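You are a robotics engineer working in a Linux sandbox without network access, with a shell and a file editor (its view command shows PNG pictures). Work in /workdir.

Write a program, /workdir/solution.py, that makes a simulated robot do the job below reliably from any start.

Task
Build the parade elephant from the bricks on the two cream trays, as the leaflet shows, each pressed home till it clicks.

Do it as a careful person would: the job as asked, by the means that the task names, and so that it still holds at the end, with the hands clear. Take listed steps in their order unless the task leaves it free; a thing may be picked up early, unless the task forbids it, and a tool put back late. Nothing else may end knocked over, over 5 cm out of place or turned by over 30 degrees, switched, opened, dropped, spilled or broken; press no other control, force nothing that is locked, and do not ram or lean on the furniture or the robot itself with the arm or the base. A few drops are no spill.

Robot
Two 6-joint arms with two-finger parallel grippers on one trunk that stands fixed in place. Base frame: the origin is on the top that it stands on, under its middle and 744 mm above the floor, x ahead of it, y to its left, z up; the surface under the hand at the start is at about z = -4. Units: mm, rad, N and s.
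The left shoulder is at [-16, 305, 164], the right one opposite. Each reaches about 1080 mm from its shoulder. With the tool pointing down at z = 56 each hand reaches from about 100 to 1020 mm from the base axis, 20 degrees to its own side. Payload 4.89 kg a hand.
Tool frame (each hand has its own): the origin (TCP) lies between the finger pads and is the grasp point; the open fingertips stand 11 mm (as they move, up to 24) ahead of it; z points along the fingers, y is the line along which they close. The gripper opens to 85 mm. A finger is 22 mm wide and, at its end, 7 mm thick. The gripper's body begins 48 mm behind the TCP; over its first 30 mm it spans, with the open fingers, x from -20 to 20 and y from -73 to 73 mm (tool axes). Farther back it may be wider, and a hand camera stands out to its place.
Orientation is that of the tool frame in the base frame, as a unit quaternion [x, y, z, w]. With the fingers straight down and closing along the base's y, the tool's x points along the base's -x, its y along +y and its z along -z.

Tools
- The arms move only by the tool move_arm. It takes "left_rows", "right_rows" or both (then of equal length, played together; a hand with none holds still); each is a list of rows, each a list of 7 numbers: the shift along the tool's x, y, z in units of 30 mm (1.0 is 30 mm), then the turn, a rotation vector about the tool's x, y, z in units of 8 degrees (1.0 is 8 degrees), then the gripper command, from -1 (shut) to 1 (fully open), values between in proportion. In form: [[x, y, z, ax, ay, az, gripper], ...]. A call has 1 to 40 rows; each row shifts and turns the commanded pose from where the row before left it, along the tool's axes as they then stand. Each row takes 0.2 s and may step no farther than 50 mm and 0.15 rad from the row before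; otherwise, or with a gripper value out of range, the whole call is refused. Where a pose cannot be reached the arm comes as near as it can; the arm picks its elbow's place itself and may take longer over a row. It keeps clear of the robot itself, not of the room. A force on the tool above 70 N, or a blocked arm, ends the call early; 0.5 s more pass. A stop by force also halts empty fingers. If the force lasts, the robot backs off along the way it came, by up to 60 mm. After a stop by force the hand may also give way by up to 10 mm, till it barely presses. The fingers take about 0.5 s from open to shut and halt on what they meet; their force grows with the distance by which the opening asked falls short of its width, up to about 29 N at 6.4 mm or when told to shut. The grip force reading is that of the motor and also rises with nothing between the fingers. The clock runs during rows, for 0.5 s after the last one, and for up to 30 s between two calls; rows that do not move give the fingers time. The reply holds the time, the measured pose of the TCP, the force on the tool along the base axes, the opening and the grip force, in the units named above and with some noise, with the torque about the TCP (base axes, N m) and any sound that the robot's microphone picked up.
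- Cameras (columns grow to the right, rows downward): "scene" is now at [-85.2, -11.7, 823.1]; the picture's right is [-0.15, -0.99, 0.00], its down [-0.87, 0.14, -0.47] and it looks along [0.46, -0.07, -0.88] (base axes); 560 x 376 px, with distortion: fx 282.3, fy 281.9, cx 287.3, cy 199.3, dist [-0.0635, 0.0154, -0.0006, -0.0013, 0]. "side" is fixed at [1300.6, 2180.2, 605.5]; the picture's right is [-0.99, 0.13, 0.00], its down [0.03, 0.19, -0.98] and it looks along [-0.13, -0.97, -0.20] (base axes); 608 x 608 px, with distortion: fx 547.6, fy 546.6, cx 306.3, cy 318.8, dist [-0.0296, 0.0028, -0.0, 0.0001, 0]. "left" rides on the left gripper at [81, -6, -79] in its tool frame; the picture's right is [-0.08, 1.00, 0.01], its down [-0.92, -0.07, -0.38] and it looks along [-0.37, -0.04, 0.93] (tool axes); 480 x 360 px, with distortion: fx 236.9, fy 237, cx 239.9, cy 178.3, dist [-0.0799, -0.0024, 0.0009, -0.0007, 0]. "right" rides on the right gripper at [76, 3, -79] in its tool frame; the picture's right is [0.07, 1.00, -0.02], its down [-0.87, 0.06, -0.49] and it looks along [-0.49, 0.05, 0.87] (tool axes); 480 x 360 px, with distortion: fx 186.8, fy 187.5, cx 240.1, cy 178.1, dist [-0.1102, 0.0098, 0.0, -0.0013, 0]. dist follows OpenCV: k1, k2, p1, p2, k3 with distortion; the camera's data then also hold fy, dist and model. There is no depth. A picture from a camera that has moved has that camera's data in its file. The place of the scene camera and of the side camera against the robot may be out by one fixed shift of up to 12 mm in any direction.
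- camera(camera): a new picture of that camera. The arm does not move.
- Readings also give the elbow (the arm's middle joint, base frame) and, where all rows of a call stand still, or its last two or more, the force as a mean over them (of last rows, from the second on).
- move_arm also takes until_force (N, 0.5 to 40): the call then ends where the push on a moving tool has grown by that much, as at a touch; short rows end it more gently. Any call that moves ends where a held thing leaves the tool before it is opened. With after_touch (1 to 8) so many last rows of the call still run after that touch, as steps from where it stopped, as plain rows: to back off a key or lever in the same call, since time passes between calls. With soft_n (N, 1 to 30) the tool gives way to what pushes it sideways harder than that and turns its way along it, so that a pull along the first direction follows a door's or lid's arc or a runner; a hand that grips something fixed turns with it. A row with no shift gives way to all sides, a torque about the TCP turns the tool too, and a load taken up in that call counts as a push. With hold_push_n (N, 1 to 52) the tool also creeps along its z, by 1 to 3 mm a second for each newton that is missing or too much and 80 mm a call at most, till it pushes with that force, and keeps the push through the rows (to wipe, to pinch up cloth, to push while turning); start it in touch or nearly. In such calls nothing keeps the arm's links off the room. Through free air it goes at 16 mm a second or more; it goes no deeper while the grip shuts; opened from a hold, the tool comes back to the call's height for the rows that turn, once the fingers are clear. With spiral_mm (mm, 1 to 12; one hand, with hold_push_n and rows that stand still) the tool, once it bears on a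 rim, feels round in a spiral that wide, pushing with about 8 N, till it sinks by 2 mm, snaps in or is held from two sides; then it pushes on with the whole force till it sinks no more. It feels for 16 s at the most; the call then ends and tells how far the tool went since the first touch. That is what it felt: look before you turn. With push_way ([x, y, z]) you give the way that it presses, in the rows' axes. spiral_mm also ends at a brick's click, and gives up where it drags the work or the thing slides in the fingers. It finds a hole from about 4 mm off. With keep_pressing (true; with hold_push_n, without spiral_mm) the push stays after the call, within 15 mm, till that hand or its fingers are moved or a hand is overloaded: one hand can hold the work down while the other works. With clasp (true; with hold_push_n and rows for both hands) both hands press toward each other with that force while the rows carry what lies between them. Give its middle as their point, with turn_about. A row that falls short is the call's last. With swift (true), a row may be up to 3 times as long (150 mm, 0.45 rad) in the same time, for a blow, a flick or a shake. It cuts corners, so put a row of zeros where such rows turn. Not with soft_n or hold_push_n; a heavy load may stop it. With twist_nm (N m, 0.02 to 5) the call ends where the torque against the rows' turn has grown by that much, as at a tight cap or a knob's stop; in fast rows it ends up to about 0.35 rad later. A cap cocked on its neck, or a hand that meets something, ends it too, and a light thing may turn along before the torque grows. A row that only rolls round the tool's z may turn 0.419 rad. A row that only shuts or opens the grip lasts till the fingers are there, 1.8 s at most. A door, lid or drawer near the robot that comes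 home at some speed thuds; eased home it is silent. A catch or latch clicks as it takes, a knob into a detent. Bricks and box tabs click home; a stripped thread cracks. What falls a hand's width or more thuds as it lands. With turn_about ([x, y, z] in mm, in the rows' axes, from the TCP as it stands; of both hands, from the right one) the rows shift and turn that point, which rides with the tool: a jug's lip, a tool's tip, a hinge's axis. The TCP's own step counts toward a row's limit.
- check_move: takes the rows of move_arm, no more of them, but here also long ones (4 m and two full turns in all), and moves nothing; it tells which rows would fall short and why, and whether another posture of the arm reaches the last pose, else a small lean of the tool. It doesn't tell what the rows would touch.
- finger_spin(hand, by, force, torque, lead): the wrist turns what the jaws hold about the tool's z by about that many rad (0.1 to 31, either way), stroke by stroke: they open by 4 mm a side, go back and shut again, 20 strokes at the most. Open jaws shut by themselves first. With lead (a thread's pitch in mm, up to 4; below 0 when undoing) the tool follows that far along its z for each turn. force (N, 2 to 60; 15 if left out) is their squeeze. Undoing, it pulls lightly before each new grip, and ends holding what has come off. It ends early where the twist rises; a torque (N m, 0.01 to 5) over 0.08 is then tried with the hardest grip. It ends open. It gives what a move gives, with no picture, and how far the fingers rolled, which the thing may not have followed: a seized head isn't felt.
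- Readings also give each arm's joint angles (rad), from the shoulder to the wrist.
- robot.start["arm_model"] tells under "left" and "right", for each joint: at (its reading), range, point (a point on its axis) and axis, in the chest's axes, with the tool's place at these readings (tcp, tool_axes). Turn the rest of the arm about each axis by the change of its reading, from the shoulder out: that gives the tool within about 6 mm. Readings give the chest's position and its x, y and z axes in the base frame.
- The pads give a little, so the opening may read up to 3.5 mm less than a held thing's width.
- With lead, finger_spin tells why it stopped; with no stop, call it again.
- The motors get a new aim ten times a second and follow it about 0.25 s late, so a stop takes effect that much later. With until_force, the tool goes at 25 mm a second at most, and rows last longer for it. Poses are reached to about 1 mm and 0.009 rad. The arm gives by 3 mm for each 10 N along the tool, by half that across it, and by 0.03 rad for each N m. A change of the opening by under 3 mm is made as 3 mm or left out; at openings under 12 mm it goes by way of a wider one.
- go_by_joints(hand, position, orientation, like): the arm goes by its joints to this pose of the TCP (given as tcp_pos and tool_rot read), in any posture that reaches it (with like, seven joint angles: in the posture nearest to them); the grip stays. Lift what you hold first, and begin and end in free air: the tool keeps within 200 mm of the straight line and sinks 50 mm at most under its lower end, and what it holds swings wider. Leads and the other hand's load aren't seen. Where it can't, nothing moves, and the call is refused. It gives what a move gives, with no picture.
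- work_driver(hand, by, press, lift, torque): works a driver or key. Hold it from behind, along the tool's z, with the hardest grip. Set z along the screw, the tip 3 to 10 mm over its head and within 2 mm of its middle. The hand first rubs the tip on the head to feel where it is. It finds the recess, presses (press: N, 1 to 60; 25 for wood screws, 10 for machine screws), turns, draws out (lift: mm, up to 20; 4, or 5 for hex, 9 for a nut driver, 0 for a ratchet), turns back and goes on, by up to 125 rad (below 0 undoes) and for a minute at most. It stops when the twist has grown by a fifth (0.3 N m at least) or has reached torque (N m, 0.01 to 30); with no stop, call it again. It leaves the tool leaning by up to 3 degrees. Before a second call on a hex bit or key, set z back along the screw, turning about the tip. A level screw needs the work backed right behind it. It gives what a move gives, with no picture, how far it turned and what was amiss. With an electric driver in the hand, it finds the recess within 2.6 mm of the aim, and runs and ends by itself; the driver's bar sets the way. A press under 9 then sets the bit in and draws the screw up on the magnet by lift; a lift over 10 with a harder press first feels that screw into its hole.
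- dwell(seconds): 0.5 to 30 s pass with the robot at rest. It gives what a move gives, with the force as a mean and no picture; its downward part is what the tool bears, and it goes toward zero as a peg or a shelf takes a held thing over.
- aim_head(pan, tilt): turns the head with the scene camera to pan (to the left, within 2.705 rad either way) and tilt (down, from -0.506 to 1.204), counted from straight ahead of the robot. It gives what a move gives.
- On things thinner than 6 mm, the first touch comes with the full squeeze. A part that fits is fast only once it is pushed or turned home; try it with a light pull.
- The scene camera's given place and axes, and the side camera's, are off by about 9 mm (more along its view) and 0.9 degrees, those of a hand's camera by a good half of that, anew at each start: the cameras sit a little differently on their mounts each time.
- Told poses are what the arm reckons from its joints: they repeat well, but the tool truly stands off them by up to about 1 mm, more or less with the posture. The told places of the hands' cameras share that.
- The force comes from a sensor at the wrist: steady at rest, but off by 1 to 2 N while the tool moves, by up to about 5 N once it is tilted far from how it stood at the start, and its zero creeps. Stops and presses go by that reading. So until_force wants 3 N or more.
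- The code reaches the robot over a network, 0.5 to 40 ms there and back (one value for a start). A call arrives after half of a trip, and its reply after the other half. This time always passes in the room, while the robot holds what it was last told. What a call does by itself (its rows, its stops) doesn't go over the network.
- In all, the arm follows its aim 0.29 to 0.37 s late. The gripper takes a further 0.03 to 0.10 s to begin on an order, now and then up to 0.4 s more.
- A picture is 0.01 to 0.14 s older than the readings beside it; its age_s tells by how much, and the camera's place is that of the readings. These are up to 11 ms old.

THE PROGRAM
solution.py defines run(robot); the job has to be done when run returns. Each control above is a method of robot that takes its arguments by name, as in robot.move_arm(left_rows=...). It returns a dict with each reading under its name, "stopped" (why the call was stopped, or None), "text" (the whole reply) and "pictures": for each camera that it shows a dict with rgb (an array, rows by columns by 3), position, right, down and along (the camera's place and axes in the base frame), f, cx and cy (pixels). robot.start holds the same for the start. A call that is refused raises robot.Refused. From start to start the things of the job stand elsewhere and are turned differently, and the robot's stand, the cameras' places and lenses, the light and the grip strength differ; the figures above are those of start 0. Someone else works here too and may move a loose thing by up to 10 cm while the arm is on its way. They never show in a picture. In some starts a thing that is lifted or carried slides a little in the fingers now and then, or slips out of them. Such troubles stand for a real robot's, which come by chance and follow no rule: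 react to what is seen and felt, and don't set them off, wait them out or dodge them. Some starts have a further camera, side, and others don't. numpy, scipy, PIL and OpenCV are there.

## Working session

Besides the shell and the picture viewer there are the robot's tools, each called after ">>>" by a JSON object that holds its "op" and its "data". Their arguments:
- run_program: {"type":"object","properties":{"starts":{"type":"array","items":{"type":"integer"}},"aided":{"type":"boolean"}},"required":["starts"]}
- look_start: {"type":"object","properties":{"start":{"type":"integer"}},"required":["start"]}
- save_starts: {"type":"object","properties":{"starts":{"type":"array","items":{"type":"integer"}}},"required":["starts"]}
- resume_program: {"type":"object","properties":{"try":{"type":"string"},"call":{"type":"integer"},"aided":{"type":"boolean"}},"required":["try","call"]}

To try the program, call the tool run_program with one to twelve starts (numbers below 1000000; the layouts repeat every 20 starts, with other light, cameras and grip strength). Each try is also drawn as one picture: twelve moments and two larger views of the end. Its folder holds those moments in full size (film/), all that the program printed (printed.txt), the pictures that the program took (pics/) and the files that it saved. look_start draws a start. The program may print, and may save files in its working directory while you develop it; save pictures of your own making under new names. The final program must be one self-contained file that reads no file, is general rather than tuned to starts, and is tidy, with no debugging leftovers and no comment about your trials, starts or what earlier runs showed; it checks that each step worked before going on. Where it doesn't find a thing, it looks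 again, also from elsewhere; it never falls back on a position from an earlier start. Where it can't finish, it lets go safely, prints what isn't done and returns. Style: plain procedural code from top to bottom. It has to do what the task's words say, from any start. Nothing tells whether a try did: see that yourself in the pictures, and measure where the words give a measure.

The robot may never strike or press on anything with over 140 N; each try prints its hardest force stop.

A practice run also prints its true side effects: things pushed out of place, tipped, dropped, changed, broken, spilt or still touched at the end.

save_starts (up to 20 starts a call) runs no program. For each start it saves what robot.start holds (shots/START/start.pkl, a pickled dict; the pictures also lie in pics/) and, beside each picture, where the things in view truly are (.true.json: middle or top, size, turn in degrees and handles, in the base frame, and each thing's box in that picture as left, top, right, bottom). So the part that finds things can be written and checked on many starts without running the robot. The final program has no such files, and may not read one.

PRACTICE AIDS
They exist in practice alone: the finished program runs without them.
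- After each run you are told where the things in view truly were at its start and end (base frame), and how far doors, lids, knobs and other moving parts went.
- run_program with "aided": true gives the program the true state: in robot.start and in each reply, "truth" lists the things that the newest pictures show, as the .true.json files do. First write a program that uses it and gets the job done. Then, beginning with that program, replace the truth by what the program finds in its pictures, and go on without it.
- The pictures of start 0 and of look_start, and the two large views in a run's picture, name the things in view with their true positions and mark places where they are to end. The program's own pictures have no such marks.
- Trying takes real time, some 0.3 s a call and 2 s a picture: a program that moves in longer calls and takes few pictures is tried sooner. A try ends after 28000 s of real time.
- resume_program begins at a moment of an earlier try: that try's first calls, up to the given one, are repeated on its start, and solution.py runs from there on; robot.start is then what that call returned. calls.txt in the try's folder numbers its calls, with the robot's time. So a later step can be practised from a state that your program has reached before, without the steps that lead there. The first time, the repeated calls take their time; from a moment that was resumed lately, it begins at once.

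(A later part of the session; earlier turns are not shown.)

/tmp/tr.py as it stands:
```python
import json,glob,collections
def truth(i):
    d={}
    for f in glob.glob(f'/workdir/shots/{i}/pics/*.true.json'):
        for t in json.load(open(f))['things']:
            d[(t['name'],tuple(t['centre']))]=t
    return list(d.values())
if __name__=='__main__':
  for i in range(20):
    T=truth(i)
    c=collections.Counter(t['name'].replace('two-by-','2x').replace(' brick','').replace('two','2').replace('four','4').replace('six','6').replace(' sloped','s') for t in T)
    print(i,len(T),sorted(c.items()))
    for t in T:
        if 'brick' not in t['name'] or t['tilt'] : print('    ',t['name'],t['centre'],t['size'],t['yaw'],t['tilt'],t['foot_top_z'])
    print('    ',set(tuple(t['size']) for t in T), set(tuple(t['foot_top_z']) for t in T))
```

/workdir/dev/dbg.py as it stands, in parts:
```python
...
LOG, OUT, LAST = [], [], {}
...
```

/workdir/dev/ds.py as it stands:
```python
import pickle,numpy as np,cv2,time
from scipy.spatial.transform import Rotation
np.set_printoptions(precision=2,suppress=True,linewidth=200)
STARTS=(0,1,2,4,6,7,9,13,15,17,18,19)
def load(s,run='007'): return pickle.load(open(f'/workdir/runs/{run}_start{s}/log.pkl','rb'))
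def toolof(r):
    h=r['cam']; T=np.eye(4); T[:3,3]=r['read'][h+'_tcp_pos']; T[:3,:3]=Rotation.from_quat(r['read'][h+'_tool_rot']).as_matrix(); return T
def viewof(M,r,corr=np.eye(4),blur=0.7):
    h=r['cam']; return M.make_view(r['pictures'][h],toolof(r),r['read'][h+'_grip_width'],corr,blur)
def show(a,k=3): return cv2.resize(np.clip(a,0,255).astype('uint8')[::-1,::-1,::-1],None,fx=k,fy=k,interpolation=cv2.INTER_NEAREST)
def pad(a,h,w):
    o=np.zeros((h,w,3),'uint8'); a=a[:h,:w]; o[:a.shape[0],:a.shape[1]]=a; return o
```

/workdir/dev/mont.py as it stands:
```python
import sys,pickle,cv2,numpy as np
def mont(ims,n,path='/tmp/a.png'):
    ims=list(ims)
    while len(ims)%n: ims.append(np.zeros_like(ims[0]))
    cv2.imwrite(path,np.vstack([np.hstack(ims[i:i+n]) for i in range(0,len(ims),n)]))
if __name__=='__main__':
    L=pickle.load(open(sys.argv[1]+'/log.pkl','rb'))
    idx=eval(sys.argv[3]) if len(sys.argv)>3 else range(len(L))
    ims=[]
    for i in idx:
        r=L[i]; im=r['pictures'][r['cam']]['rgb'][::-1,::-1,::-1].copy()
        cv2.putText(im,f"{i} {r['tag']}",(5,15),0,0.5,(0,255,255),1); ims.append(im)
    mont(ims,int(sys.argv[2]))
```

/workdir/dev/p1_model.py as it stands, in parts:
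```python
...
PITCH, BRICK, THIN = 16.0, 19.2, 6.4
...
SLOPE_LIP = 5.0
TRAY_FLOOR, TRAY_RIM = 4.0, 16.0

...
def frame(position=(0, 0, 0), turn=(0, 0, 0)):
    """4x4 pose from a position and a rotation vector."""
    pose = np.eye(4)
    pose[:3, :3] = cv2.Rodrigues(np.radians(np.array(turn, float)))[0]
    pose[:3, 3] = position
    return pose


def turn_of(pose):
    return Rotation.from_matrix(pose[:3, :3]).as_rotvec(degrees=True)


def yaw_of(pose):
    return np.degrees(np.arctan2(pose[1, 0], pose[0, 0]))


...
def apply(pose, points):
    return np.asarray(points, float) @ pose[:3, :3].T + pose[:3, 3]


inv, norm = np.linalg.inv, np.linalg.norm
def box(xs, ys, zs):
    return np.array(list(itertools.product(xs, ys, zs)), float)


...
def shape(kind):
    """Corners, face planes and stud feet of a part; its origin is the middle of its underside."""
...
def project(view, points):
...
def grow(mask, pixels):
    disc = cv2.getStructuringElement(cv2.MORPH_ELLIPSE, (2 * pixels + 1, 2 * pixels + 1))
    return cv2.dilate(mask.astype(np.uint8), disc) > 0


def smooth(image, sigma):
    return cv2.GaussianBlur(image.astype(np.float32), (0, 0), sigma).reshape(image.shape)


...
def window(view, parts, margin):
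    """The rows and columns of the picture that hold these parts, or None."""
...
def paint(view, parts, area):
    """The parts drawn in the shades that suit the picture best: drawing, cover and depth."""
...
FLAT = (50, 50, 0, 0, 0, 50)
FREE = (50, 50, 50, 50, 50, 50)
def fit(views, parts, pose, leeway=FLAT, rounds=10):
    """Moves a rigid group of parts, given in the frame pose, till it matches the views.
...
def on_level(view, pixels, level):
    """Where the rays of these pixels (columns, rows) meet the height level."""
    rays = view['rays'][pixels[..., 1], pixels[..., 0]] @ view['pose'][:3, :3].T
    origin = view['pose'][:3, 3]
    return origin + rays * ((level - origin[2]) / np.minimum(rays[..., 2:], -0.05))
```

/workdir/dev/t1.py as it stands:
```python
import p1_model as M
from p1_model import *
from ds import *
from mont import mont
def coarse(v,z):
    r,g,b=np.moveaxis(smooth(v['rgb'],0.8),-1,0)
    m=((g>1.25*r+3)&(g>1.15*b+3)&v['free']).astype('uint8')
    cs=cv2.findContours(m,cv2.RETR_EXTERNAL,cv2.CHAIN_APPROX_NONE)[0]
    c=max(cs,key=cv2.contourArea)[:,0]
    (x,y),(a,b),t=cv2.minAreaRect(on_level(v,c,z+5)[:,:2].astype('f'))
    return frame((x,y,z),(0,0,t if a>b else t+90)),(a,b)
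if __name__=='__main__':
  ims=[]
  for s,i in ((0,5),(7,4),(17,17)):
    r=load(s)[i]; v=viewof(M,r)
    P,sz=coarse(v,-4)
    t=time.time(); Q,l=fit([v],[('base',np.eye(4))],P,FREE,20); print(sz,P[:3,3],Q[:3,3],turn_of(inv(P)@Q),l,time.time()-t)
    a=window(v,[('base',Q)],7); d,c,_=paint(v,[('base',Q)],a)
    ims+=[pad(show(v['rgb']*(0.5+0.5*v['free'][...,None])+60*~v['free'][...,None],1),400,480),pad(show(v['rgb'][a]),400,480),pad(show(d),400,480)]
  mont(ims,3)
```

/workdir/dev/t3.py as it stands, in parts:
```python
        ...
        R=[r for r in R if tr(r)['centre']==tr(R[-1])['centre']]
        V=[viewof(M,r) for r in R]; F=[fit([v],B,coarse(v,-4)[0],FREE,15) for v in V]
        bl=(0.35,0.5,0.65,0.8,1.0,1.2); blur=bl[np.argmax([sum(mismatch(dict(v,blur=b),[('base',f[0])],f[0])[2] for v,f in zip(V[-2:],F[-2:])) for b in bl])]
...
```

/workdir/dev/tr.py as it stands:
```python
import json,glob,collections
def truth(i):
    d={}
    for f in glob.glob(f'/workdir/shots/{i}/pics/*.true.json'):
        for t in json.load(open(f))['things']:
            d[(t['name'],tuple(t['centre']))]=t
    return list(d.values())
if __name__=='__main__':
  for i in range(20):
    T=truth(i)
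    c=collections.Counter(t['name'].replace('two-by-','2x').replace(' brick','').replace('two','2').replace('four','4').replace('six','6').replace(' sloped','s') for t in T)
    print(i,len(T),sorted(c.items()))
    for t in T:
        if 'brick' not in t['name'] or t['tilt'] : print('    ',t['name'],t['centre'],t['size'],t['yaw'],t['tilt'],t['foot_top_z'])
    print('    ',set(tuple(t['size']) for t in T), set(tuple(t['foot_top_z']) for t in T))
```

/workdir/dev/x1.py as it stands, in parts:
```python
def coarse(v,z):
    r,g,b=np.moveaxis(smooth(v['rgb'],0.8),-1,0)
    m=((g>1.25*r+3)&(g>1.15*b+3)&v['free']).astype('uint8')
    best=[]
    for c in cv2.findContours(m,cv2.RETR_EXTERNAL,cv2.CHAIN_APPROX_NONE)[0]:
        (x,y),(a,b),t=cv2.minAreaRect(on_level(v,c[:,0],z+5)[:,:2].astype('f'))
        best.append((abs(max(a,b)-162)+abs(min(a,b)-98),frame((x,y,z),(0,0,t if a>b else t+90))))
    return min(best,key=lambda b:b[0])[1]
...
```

```bash
cd /workdir/dev
cat > t5.py <<'E'
import p1_model as M,sys
from p1_model import *
from ds import *
from mont import mont
cal=pickle.load(open('cal007.pkl','rb'))
def ortho(v,z,res=2):
    X,Y=np.meshgrid(np.arange(640,-40,-res),np.arange(560,-640,-res),indexing='ij')
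    m=project(v,np.dstack([X,Y,np.full(X.shape,z)])).astype('f')
    d=norm(np.dstack([X,Y,np.full(X.shape,z)])-v['pose'][:3,3],axis=-1)
    return cv2.remap(v['rgb'],m,None,cv2.INTER_LINEAR),(cv2.remap(v['free'].astype('uint8'),m,None,cv2.INTER_NEAREST)>0)*(300/d)**6
O=[]
for s in STARTS:
    L=load(s); A=0;W=1e-9
    for r in L:
        C,b,P=cal[s,r['cam']]
        if s==13: C=np.eye(4); P=frame((0,0,[t for t in L[3]['truth'] if 'base' in t['name']][0]['foot_top_z'][0]))
        if r['tag']=='survey':
            v=viewof(M,r,C,b)
            o,k=ortho(v,P[2,3]+13); A=A+o*k[...,None]; W=W+k
    O.append((A/W[...,None]).astype('uint8')[:,:,::-1])
mont(O,3)
E
python3 t5.py
```

```text
(no output)
```

View /tmp/a.png

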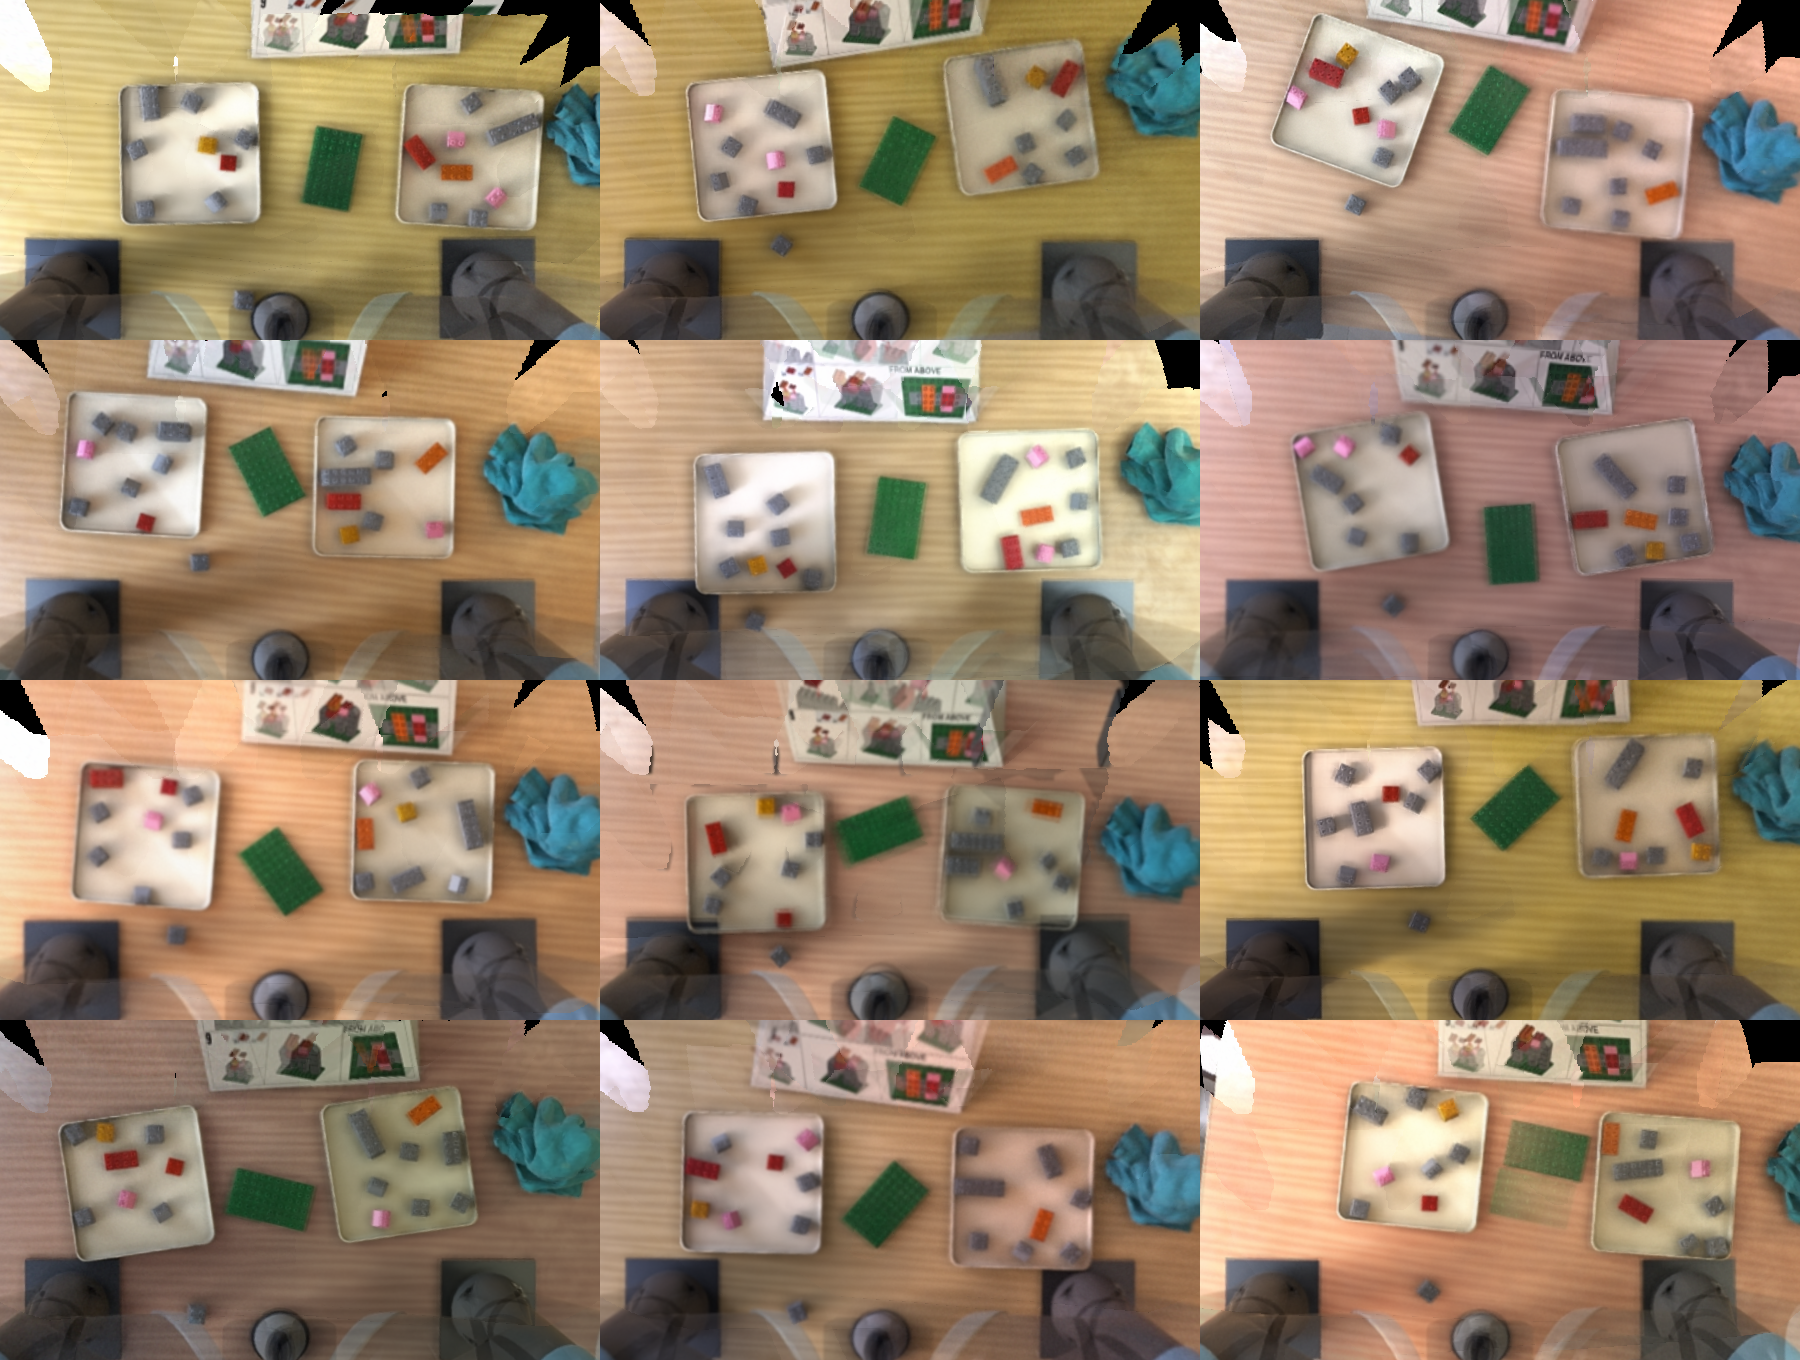

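```bash
cd /workdir/dev && sed -i 's/^TRAY_FLOOR, TRAY_RIM = 4.0, 16.0/TRAY_FLOOR, TRAY_RIM = 4.0, 13.0/' p1_model.py && cat > p2_find.py <<'E'

# ---------------------------------------------------------------- finding things on a map seen from above

CELL = 2.0
GRID = np.dstack(np.meshgrid(np.arange(-60, 700, CELL), np.arange(-700, 700, CELL), indexing='ij'))


def top_view(views, level):
    """The views blended into a map at this height, in log colours, and where the map is known."""
    points = np.dstack([GRID, np.full(GRID.shape[:2], level)])
    total, weights = 0.0, 1e-12
    for view in views:
        pixels = project(view, points).astype(np.float32)
        nearness = (300 / norm(points - view['pose'][:3, 3], axis=-1)) ** 6
        weight = cv2.remap(view['free'].astype(np.float32), pixels, None, cv2.INTER_NEAREST) * nearness
        total = total + cv2.remap(view['rgb'], pixels, None, cv2.INTER_LINEAR) * weight[..., None]
        weights = weights + weight
    return np.log(total / weights[..., None] + 5).astype(np.float32), weights > 1e-3


def outside_rectangle(length, width, yaw):
    """For the cells round a rectangle: how far each lies outside of it."""
    reach = np.ceil(np.hypot(length, width) / 2 / CELL) + 8
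    x, y = np.mgrid[-reach:reach + 1, -reach:reach + 1] * CELL
    c, s = np.cos(np.radians(yaw)), np.sin(np.radians(yaw))
    return np.maximum(np.abs(c * x + s * y) - length / 2, np.abs(c * y - s * x) - width / 2)


def best_spots(evidence, patterns, count, apart):
    """The best matches of the patterns on the map, as (score, position, pattern number)."""
    best, which = np.full(evidence.shape, -np.inf, np.float32), np.zeros(evidence.shape, int)
    for number, pattern in enumerate(patterns):
        score = cv2.filter2D(evidence.astype(np.float32), -1, pattern.astype(np.float32), borderType=cv2.BORDER_CONSTANT)
        which[score > best] = number
        best = np.maximum(best, score)
    spots = []
    for _ in range(count):
        cell = np.unravel_index(best.argmax(), best.shape)
        spots.append((best[cell], GRID[cell], which[cell]))
        best[norm(GRID - GRID[cell], axis=-1) < apart] = -np.inf
    return spots


def find_tray(colours, known, side):
    """Pose and width of the square rim on this side of the robot."""
    edges = np.sqrt(sum(slope ** 2 for slope in np.gradient(colours, axis=(0, 1))).sum(-1))
    edges = np.minimum(edges, 0.12) * ~grow(~known, 2) * (side * GRID[..., 1] > -100)

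    def rim(width, yaw):
        outside = outside_rectangle(width, width, yaw)
        line, band = np.exp(-(outside / 3) ** 2), np.exp(-((outside + 20) / 5) ** 2)
        return line / line.sum() - band / band.sum()

    tries = [(276, yaw) for yaw in range(-45, 45, 3)]
    for _ in range(2):
        score, spot, number = best_spots(edges, [rim(*entry) for entry in tries], 1, 0)[0]
        width, yaw = tries[number]
        tries = list(itertools.product(width + np.arange(-12, 13, 3), yaw + np.arange(-2, 2.1, 0.8)))
    return {'pose': frame((*spot, 0), (0, 0, yaw)), 'width': width, 'score': score}
E
cat > lib.py <<'E'
import types,sys
def build(*parts):
    m=types.ModuleType('M'); src=''.join(open('/workdir/dev/'+p+'.py').read() for p in parts)
    open('/tmp/M.py','w').write(src); exec(compile(src,'/tmp/M.py','exec'),m.__dict__); sys.modules['M']=m; return m
E
python3 - <<'E'
# redo calibration of start 13 with a size-checked coarse finder
import re
s=open('t1.py').read()
s=s.replace("""    c=max(cs,key=cv2.contourArea)[:,0]
    (x,y),(a,b),t=cv2.minAreaRect(on_level(v,c,z+5)[:,:2].astype('f'))
""","""    (x,y),(a,b),t=min((cv2.minAreaRect(on_level(v,c[:,0],z+5)[:,:2].astype('f')) for c in cs),key=lambda r:abs(max(r[1])-162)+abs(min(r[1])-98))
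""")
open('t1.py','w').write(s)
E
python3 t3.py | grep '^13'
cat > t6.py <<'E'
import lib; M=lib.build('p1_model','p2_find')
from M import *
from ds import *
from mont import mont
from tr import truth
cal=pickle.load(open('cal007.pkl','rb'))
O=[]
for s in STARTS:
    L=load(s)
    for h,side in (('left',1),('right',-1)):
        C,b,P=cal[s,h]; V=[viewof(M,r,C,b) for r in L if r['cam']==h and r['tag']=='survey']
        t=time.time(); col,kn=top_view(V,P[2,3]+13); T=find_tray(col,kn,side); t=time.time()-t
        ext=[]
        for q in truth(s):
            c=apply(inv(T['pose'])@frame(q['centre'],(0,0,q['yaw'])),box(*[(-x/2,x/2) for x in q['size']]))[:,:2]
            if 'brick' in q['name'] and np.abs(c).max()<150: ext.append(np.r_[c.max(0),-c.min(0)])
        print(s,h,T['pose'][:2,3],'%.1f'%yaw_of(T['pose']),T['width'],'%.3f'%T['score'],'%.1fs'%t,np.max(ext,0))
        g=apply(T['pose'],box(np.arange(155,-155,-1),np.arange(155,-155,-1),[0])).reshape(310,310,3)
        im=cv2.remap(np.exp(col)-5,((g[...,1::-1]-GRID[0,0,::-1])/2).astype('f'),None,cv2.INTER_CUBIC).clip(0,255).astype('uint8')[:,:,::-1].copy()
        w=int(T['width']/2)
        for k in range(-w,w+1,12):
            for p in ((k,w),(k,-w),(w,k),(-w,k)): im[155+p[0],155+p[1]]=(0,0,255)
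        O.append(im)
mont(O,6)
E
python3 t6.py
```

```text
13 l 1.0 [ -2.91 109.17 131.37  56.55   0.89   0.16] [342.71 -10.17 -25.45] -69.18 [344.0, -1.0] -6.0 touch 53.6 rms 2.03 l 0.05 [0.01 0.01 0.02 0.07 0.15]
13 r 1.2 [-28.94 133.29 100.    48.88  46.68 -44.05] [355.38  -5.73  13.63] -18.14 [344.0, -1.0] -6.0 touch 14.6 rms 2.99 l 0.04 [0.   0.3  0.2  0.02 0.25]Traceback (most recent call last):
  File "/workdir/dev/t6.py", line 17, in <module>
    print(s,h,T['pose'][:2,3],'%.1f'%yaw_of(T['pose']),T['width'],'%.3f'%T['score'],'%.1fs'%t,np.max(ext,0))
                                                                                              ~~~~~~^^^^^^^
    return _wrapreduction(a, np.maximum, 'max', axis, None, out,
                          keepdims=keepdims, initial=initial, where=where)
    return ufunc.reduce(obj, axis, dtype, out, **passkwargs)
           ~~~~~~~~~~~~^^^^^^^^^^^^^^^^^^^^^^^^^^^^^^^^^^^^^
ValueError: zero-size array to reduction operation maximum which has no identity
```

View /tmp/a.png

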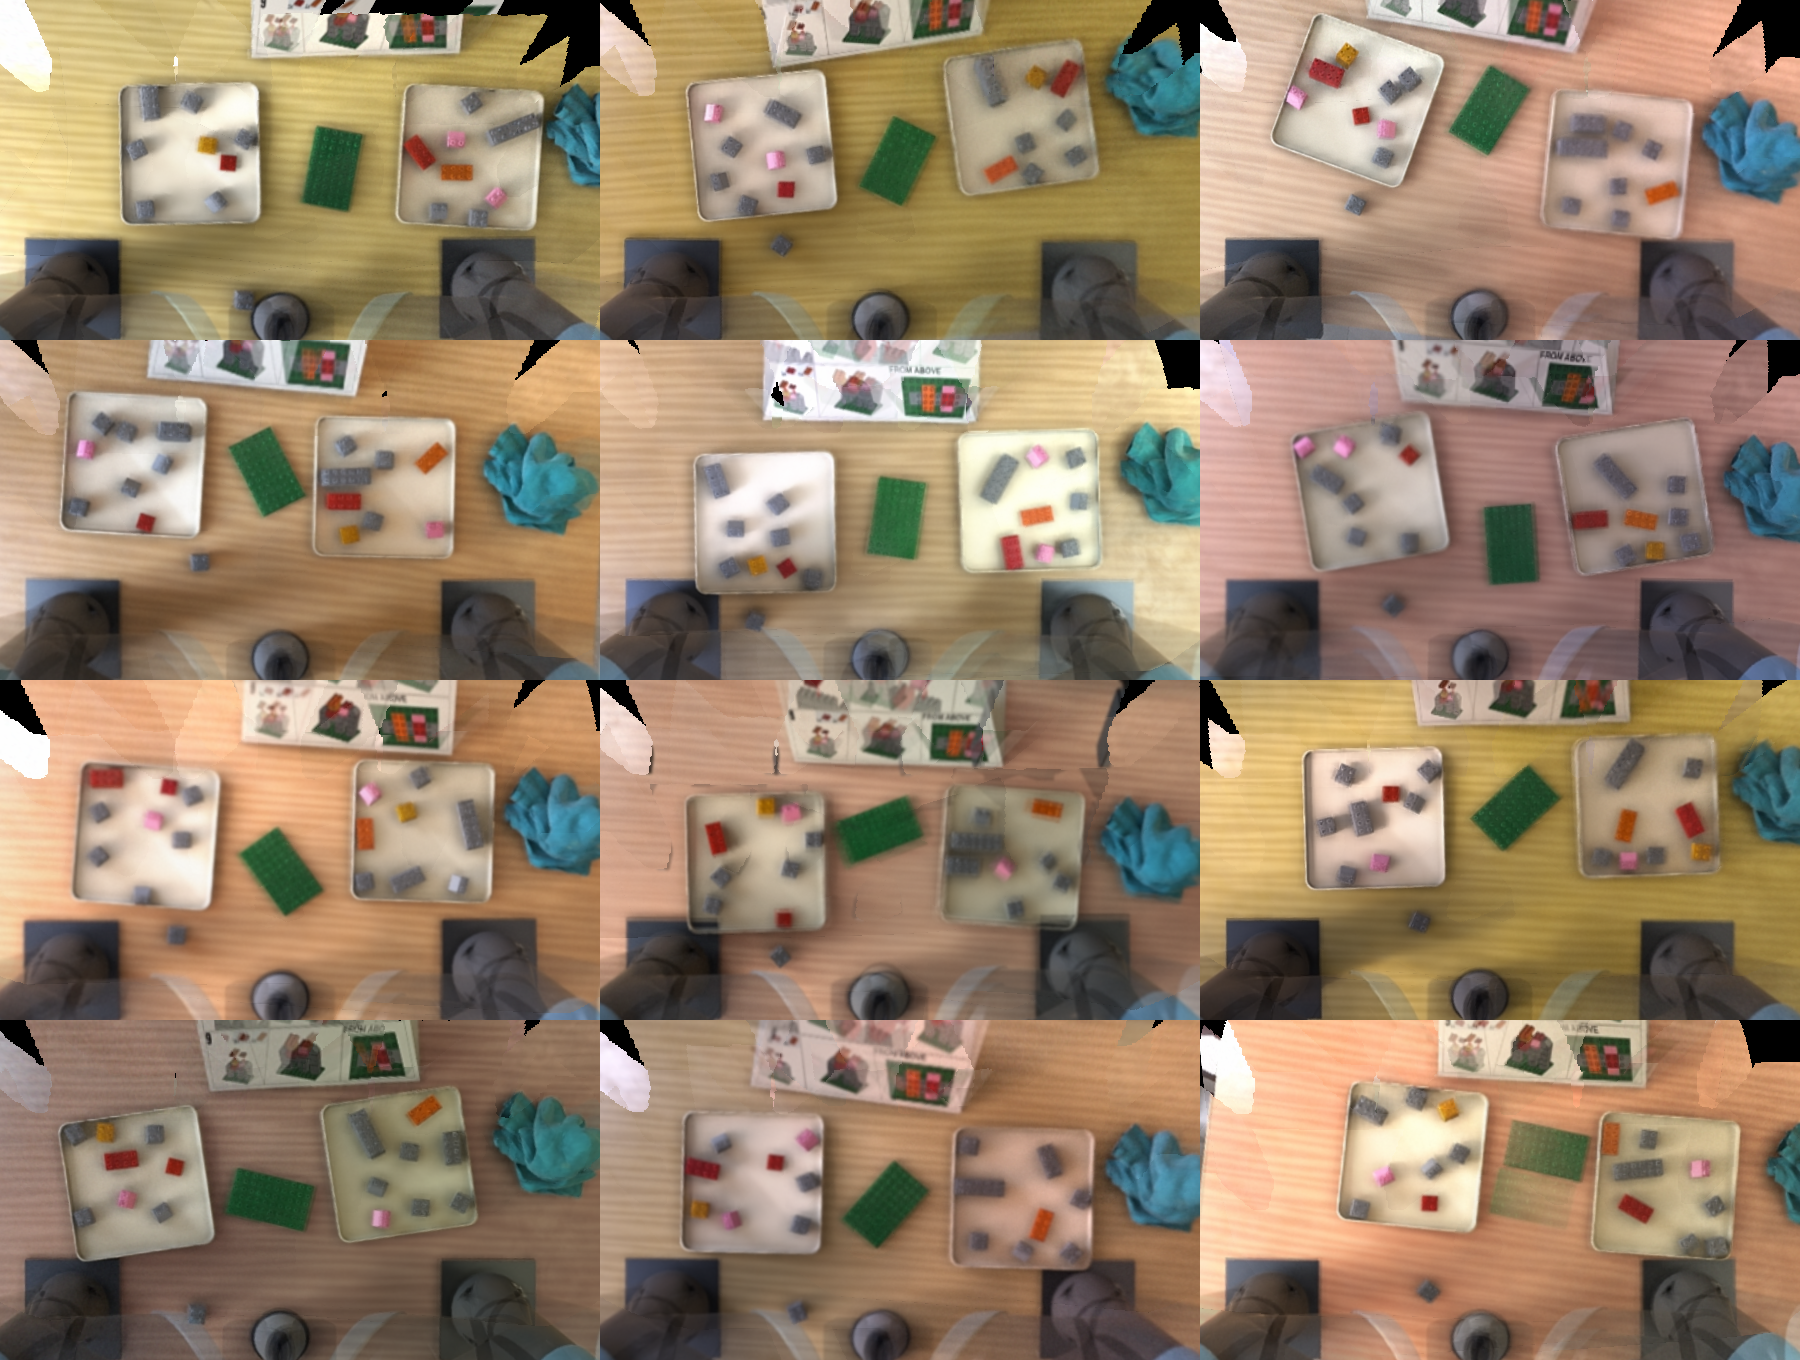

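```bash
cd /workdir/dev && cat > /tmp/d.py <<'E'
import sys; sys.path.insert(0,'/workdir/dev')
import lib; M=lib.build('p1_model','p2_find')
from M import *
from ds import *
from mont import mont
cal=pickle.load(open('cal007.pkl','rb'))
L=load(0); C,b,P=cal[0,'left']; V=[viewof(M,r,C,b) for r in L if r['cam']=='left' and r['tag']=='survey']
col,kn=top_view(V,P[2,3]+13); print(P[:3,3],find_tray(col,kn,1))
e=np.sqrt(sum(slope ** 2 for slope in np.gradient(col, axis=(0, 1))).sum(-1))
L=load(13)
ims=[pad(show(r['pictures'][r['cam']]['rgb'],1),380,480) for r in L[4:9]]
ims.append(pad(show(np.dstack([e*2000]*3),1),380,480))
mont(ims,3)
E
python3 /tmp/d.py
```

```text
[ 304.01 -104.45   -4.64] {'pose': array([[  1.  ,   0.01,   0.  , 298.  ],
       [ -0.01,   1.  ,   0.  , 456.  ],
       [  0.  ,   0.  ,   1.  ,   0.  ],
       [  0.  ,   0.  ,   0.  ,   1.  ]]), 'width': np.int64(270), 'score': np.float32(0.054752942)}
```

View /tmp/a.png

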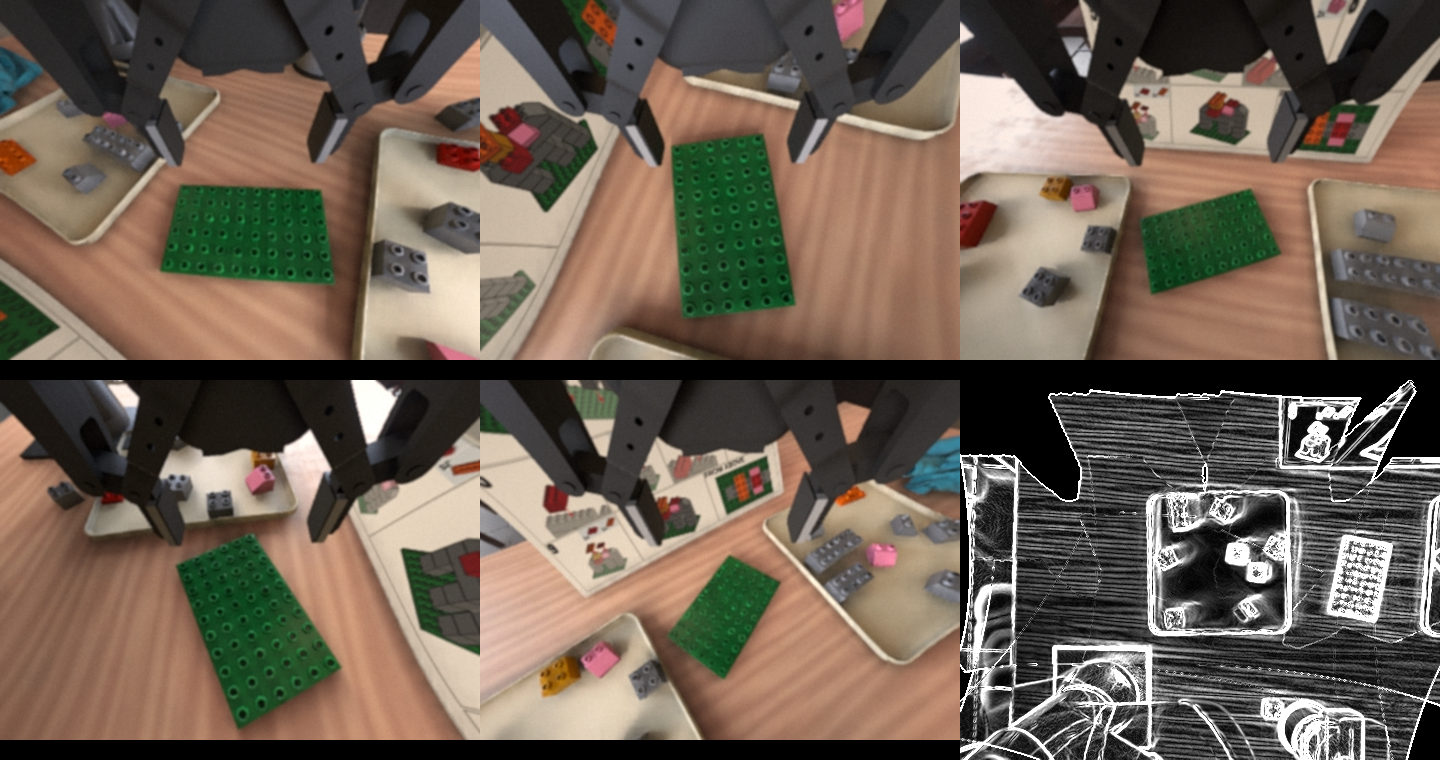

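```bash
cd /workdir/dev && python3 - <<'E'
s=open('p2_find.py').read()
s=s[:s.index('def find_tray')]+'''def find_tray(colours, known, side):
    """Pose and width of the tray on this side of the robot: four bright lines round a square."""
    light = colours.mean(-1)
    ridge = np.clip(light - smooth(light, 2), -0.08, 0.08) * ~grow(~known, 6) * (side * GRID[..., 1] > -100)
    best = {'score': -np.inf}
    for yaw in np.arange(-45, 45, 0.7):
        pose = frame((320, side * 280, 0), (0, 0, yaw))
        cells = apply(pose, np.dstack([*np.mgrid[-190:190, -190:190] * CELL, np.zeros((380, 380))]))
        turned = cv2.remap(ridge, ((cells[..., 1::-1] - GRID[0, 0, ::-1]) / CELL).astype(np.float32), None, cv2.INTER_LINEAR)
        lines = cv2.blur(turned, (111, 1)), cv2.blur(turned, (1, 111))
        for width in range(128, 150):
            sides = np.array([np.roll(lines[axis], shift, axis) for axis in (0, 1) for shift in (width // 2, -width // 2)])
            score = sides.min(0) + sides.mean(0)
            if score.max() > best['score']:
                middle = cells[np.unravel_index(score.argmax(), score.shape)]
                middle = frame(middle, (0, 0, yaw)) @ frame(np.array([1, 1, 0]) * (width % 2) * CELL / 2)
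                best = {'score': score.max(), 'pose': middle, 'width': width * CELL}
    return best


def find_plate(views, parts, level, leeway=FLAT):
    """The best pose of the plate with these parts on it, and its likeness."""
    colours, known = top_view(views, level + 6)
    red, green, blue = np.moveaxis(smooth(colours, 1), -1, 0)
    evidence = np.where(known, (green > red + 0.25) & (green > blue + 0.15), 0.3)

    def pattern(yaw):
        outside = outside_rectangle(10 * PITCH, 6 * PITCH, yaw)
        return np.clip(1 - outside / 2, -2, 1) * (outside < 16)

    yaws = np.arange(0, 180, 2)
    fits = [fit(views, parts, frame((*spot, level), (0, 0, yaws[number] + flip)), leeway, 20)
            for _, spot, number in best_spots(evidence, map(pattern, yaws), 2, 100)
            for flip in (0, 180)[:len(parts)]]
    return max(fits, key=lambda result: result[1])
'''
open('p2_find.py','w').write(s)
s=open('t3.py').read()
s=s.replace("import p1_model as M,sys\nfrom p1_model import *","import lib,sys; M=lib.build('p1_model','p2_find')\nfrom M import *").replace("F=[fit([v],B,coarse(v,-4)[0],FREE,15) for v in V]","t=time.time(); F=[find_plate([v],B,-4,FREE) for v in V]; print(np.array([f[1] for f in F]),'%.1fs'%(time.time()-t),end=' ')")
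open('t3.py','w').write(s)
E
python3 t3.py | cut -c1-190; python3 t6.py
```

```text
[0.8  0.81 0.82 0.83 0.82] 20.3s 0 l 1.2 [ 4.67  0.38 -1.91 -0.32 -0.3   0.56] [ 304.01 -104.45   -4.64] -11.76 [304.0, -105.0] -4.0 touch 34.7 rms 0.11 l 0.84 [0.06 0.05 0.07 0.02 0.17]
[0.83 0.84 0.84 0.86 0.82] 15.9s 0 r 0.8 [ 7.42  5.1  -3.35  0.03  0.3  -0.57] [ 304.25 -104.17   -4.89] -10.54 [304.0, -105.0] -4.0 touch 35.9 rms 0.11 l 0.82 [0.04 0.03 0.11 0.07 0.19]
[0.84 0.84 0.8  0.83 0.81] 12.3s 1 l 0.65 [ 6.05  0.57 -5.22 -0.29 -0.19  0.8 ] [318.85 -35.03  -5.96] -25.80 [320.0, -35.0] -7.0 touch 34.0 rms 0.09 l 0.80 [0.08 0.1  0.07 0.1  0.06]
[0.82 0.84 0.82 0.85 0.83] 10.2s 1 r 0.8 [ 5.22  4.06 -0.83  0.4  -0.57  0.72] [319.14 -34.81 -10.17] -26.08 [320.0, -35.0] -7.0 touch 38.0 rms 0.13 l 0.82 [0.08 0.05 0.21 0.08 0.21]
[0.85 0.84 0.83 0.85 0.83] 15.1s 2 l 1.0 [1.49 0.06 3.17 0.18 0.36 0.76] [422.22 -17.5   -3.1 ] -31.07 [422.0, -17.0] -3.0 touch 34.5 rms 0.24 l 0.83 [0.19 0.1  0.29 0.18 0.41]
[0.87 0.88 0.89 0.88 0.9 ] 8.8s 2 r 1.0 [-1.15  4.35  1.07 -0.35  0.09  0.66] [421.66 -16.21  -3.56] -32.13 [422.0, -17.0] -3.0 touch 35.7 rms 0.12 l 0.89 [0.03 0.08 0.14 0.02 0.35]
[0.86 0.82 0.82 0.86 0.83] 8.2s 4 l 0.8 [ 1.79  3.04 -1.61 -0.23  0.35  0.62] [378.48  27.78  -3.53] 26.80 [380.0, 28.0] -4.0 touch 34.2 rms 0.10 l 0.82 [0.07 0.08 0.14 0.05 0.12]
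[0.82 0.85 0.86 0.87 0.86] 10.7s 4 r 0.8 [-4.69 -1.85 -3.69  0.2   0.05  0.53] [379.08  28.06  -5.18] 27.04 [380.0, 28.0] -4.0 touch 36.2 rms 0.10 l 0.83 [0.03 0.02 0.22 0.02 0.06]
[0.84 0.71 0.63 0.84 0.85] 11.2s 6 l 0.8 [  189.05   357.93 -1086.05   -61.03   -18.84    -2.14] [ 542.06 -149.17 1259.28] -16.07 [283.0, -33.0] 0.0 touch -1224.7 rms 5.04 l 0.03 [ 0.01  0.0
[0.83 0.88 0.87 0.88 0.83] 8.3s 6 r 0.8 [-9.69  0.21  0.75  0.02  0.18  0.65] [283.8  -32.67  -0.31] -8.92 [284.0, -32.0] 0.0 touch 34.8 rms 0.10 l 0.83 [0.14 0.08 0.02 0.07 0.16]
[0.84 0.8  0.82 0.84 0.86] 9.7s 7 l 1.2 [-0.55 -3.8  -4.29  0.24  0.15  0.48] [230.59 -61.25  -1.09] 4.88 [230.0, -61.0] 0.0 touch 35.6 rms 0.15 l 0.82 [0.14 0.06 0.19 0.1  0.14]
[0.82 0.85 0.84 0.88 0.82] 10.0s 7 r 0.8 [ 5.03 -5.91 -9.06 -0.02 -0.24  0.61] [230.4  -60.92  -0.47] 3.72 [230.0, -61.0] 0.0 touch 35.2 rms 0.10 l 0.81 [0.08 0.09 0.18 0.03 0.12]
[0.86 0.84 0.86 0.85 0.89] 8.2s 9 l 1.2 [-1.64  4.16  5.51  0.53  0.6   0.11] [256.56  -1.32  -8.55] 35.66 [257.0, -2.0] -6.0 touch 36.9 rms 0.19 l 0.88 [0.16 0.1  0.24 0.21 0.24]
[0.83 0.85 0.88 0.88 0.8 ] 13.3s 9 r 1.2 [-3.55  3.84 -1.56  0.04  0.13  0.43] [257.54  -0.31  -6.43] 35.43 [257.0, -1.0] -6.0 touch 34.7 rms 0.13 l 0.86 [0.09 0.08 0.14 0.06 0.12]
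[0.36 0.32 0.47 0.26 0.64] 15.3s 13 l 1.2 [  9.98   4.28 -27.37  -2.64  -2.31   1.6 ] [341.7    1.73  22.45] -71.15 [344.0, -1.0] -6.0 touch 5.8 rms 0.62 l 0.26 [0.41 0.23 0.92 0.44 1.29]
[0.38 0.31 0.75 0.31 0.6 ] 14.6s 13 r 0.8 [ 302.12  592.04 -832.01  -44.61   35.08  -37.  ] [ 508.93  -42.09 1290.9 ] -22.35 [344.0, -1.0] -6.0 touch -1262.7 rms 122.72 l 0.02 [0. 0. 0. 0. 0
[0.87 0.87 0.89 0.87 0.85] 9.4s 15 l 0.65 [ -69.6    55.01 -367.59  -21.9    31.72   61.27] [ 393.29 -132.34  446.46] 76.10 [386.0, -71.0] -1.0 touch -413.1 rms 2.87 l 0.02 [2.53 0.18 0.12 0
[0.86 0.86 0.87 0.87 0.89] 11.2s 15 r 1.0 [ 2.53  1.87 -1.86 -0.46  0.53  0.95] [385.74 -70.37  -3.15] -46.92 [386.0, -71.0] -1.0 touch 35.5 rms 0.13 l 0.88 [0.11 0.14 0.06 0.1  0.08]
[0.82 0.83 0.79 0.86 0.76] 10.1s 17 l 0.8 [ 1.15  4.12  0.78 -0.03  0.45  0.29] [280.65  20.74  -5.53] 76.33 [281.0, 21.0] -6.0 touch 33.9 rms 0.06 l 0.76 [0.06 0.02 0.11 0.03 0.11]
[0.8  0.86 0.87 0.87 0.83] 9.6s 17 r 0.65 [-7.79  7.73  2.7   0.39  0.09  0.67] [280.75  20.87  -6.96] 75.89 [281.0, 21.0] -6.0 touch 35.3 rms 0.08 l 0.80 [0.03 0.05 0.09 0.04 0.22]
[0.84 0.54 0.84 0.85 0.88] 10.5s 18 l 1.0 [ 2.21 -0.68 -6.25  0.29  0.2   0.65] [270.48  -9.78  -2.91] -40.93 [270.0, -9.0] -3.0 touch 35.1 rms 0.12 l 0.86 [0.1  0.04 0.21 0.08 0.3 ]
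[0.8  0.8  0.82 0.81 0.85] 13.3s 18 r 1.2 [-2.46 -3.83  8.31 -0.36 -0.33  0.52] [270.35  -9.47  -3.06] -41.16 [270.0, -10.0] -3.0 touch 35.1 rms 0.18 l 0.85 [0.1  0.09 0.22 0.09 0.27]
[0.51 0.93 0.54 0.91] 7.8s 19 l 0.8 [  -3.37  649.83 -355.82  -27.19   10.67   24.76] [ 397.55 -314.56 1214.13] 45.26 [381.0, -132.0] -1.0 touch -1190.4 rms 220.09 l 0.07 [0. 0. 0. 0.]
[0.85 0.84 0.88 0.67 0.91] 10.1s 19 r 0.65 [  -68.15   168.99 -1326.65   -66.71     3.08   -13.85] [ 494.59 -200.08 1543.14] 67.96 [381.0, -132.0] -1.0 touch -1520.1 rms 5.80 l 0.10 [10.41  
0 left [333.07 181.25] 1.2 278.0 0.101 1.6s [135.85 128.79 125.7  131.92]
0 right [ 325.91 -377.44] -3.0 278.0 0.122 1.5s [127.47 129.61 138.37 133.92]
1 left [349.64 237.91] 6.1 278.0 0.117 1.6s [ 93.83 110.11 136.15 124.12]
1 right [ 405.99 -280.74] 8.2 278.0 0.105 1.6s [131.57  77.92 133.82 128.31]
2 left [440.06 247.41] -19.8 276.0 0.145 1.7s [ 95.4  133.82 108.14 108.36]
2 right [ 315.82 -272.48] -6.5 278.0 0.077 1.7s [ 88.63 120.12 126.55  87.47]
4 left [390.85 294.31] -3.0 276.0 0.122 1.6s [100.05 122.29 109.55 108.79]
4 right [ 346.14 -207.4 ] -0.9 278.0 0.115 1.5s [104.85 125.48 113.16 119.96]Traceback (most recent call last):
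  File "/workdir/dev/t6.py", line 17, in <module>
    print(s,h,T['pose'][:2,3],'%.1f'%yaw_of(T['pose']),T['width'],'%.3f'%T['score'],'%.1fs'%t,np.max(ext,0))
                                                                                              ~~~~~~^^^^^^^
    return _wrapreduction(a, np.maximum, 'max', axis, None, out,
                          keepdims=keepdims, initial=initial, where=where)
    return ufunc.reduce(obj, axis, dtype, out, **passkwargs)
           ~~~~~~~~~~~~^^^^^^^^^^^^^^^^^^^^^^^^^^^^^^^^^^^^^
ValueError: zero-size array to reduction operation maximum which has no identity
```

View /tmp/a.png

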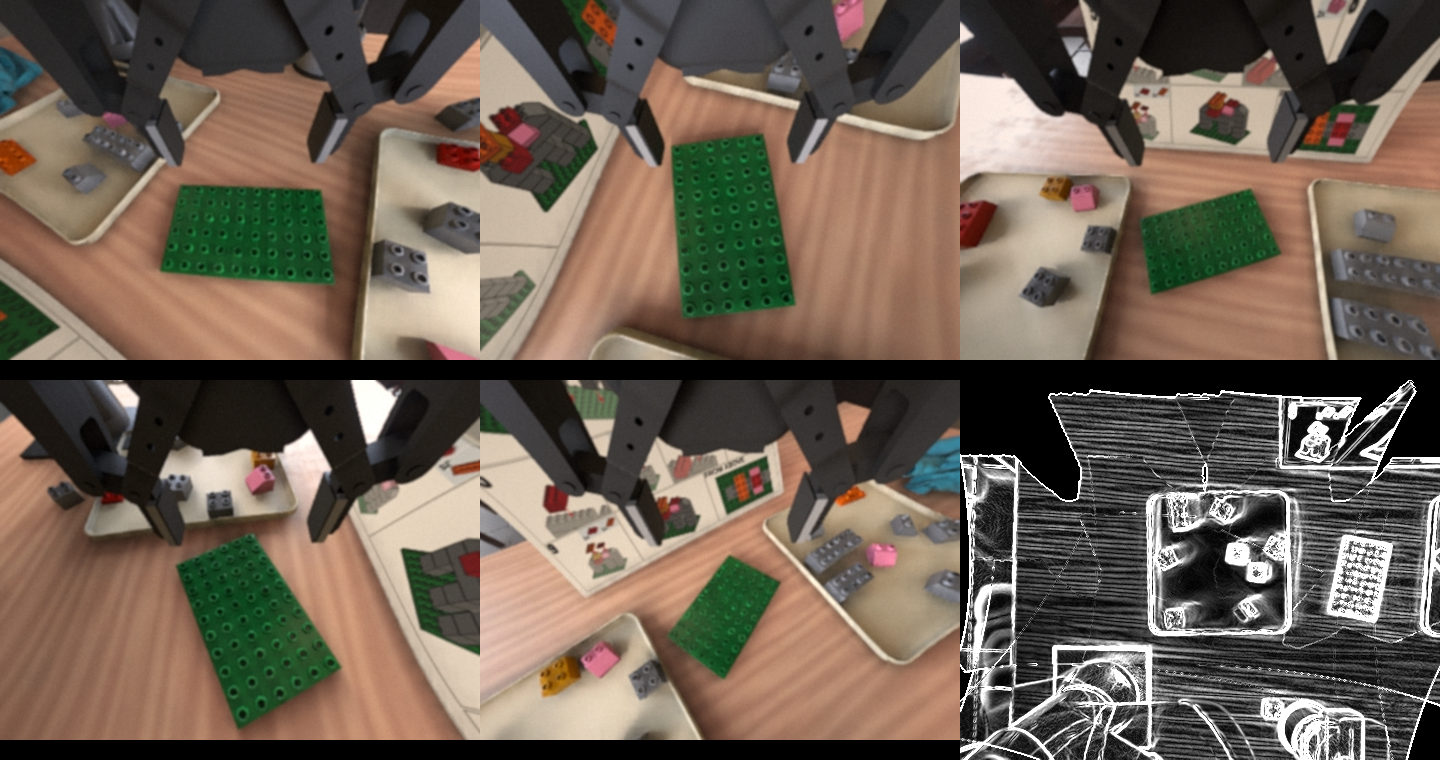

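```bash
cd /workdir/dev && cat > /tmp/d.py <<'E'
import sys; sys.path.insert(0,'/workdir/dev')
import lib; M=lib.build('p1_model','p2_find')
from M import *
from ds import *
from mont import mont
L=load(13); ims=[]
print([t for t in L[5]['truth'] if 'base' in t['name']])
for i in (4,5):
    v=viewof(M,L[i]); Q,l=find_plate([v],[('base',np.eye(4))],-4,FREE); print(Q[:3,3],turn_of(Q),l)
    a=window(v,[('base',Q)],17); d,c,_=paint(v,[('base',Q)],a)
    ims+=[pad(show(v['rgb'][a]),700,700),pad(show(d),700,700)]
mont(ims,2)
E
python3 /tmp/d.py; python3 -c "
from tr import truth
for i in range(20): print(i,[(t['size'],t['yaw']) for t in truth(i) if 'base' in t['name']],end=' ')"
```

```text
[{'name': 'green base plate', 'centre': [344.0, -1.0, -1.0], 'size': [160.0, 96.0, 11.0], 'yaw': -69.0, 'tilt': 0, 'foot_top_z': [-6.0, 4.0]}]
[340.97  -0.02  -5.61] [  6.19  -1.24 110.8 ] 0.36090103
[337.66   6.27  -3.66] [  0.64   2.26 110.56] 0.31925124
0 [([160.0, 96.0, 11.0], -11.0)] 1 [([160.0, 96.0, 11.0], 154.0)] 2 [([160.0, 96.0, 11.0], -31.0)] 3 [([160.0, 96.0, 11.0], 178.0)] 4 [([160.0, 96.0, 11.0], 27.0)] 5 [([160.0, 96.0, 11.0], 105.0)] 6 [([160.0, 96.0, 11.0], 172.0)] 7 [([160.0, 96.0, 11.0], 5.0)] 8 [([160.0, 96.0, 11.0], -73.0)] 9 [([160.0, 96.0, 11.0], 35.0)] 10 [([160.0, 96.0, 11.0], -164.0)] 11 [([160.0, 96.0, 11.0], -168.0)] 12 [([160.0, 96.0, 11.0], -81.0)] 13 [([160.0, 96.0, 11.0], -69.0)] 14 [([160.0, 96.0, 11.0], -122.0)] 15 [([160.0, 96.0, 11.0], -46.0)] 16 [([160.0, 96.0, 11.0], -55.0)] 17 [([160.0, 96.0, 11.0], -104.0)] 18 [([160.0, 96.0, 11.0], 139.0)] 19 [([160.0, 96.0, 11.0], 78.0)] 
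```

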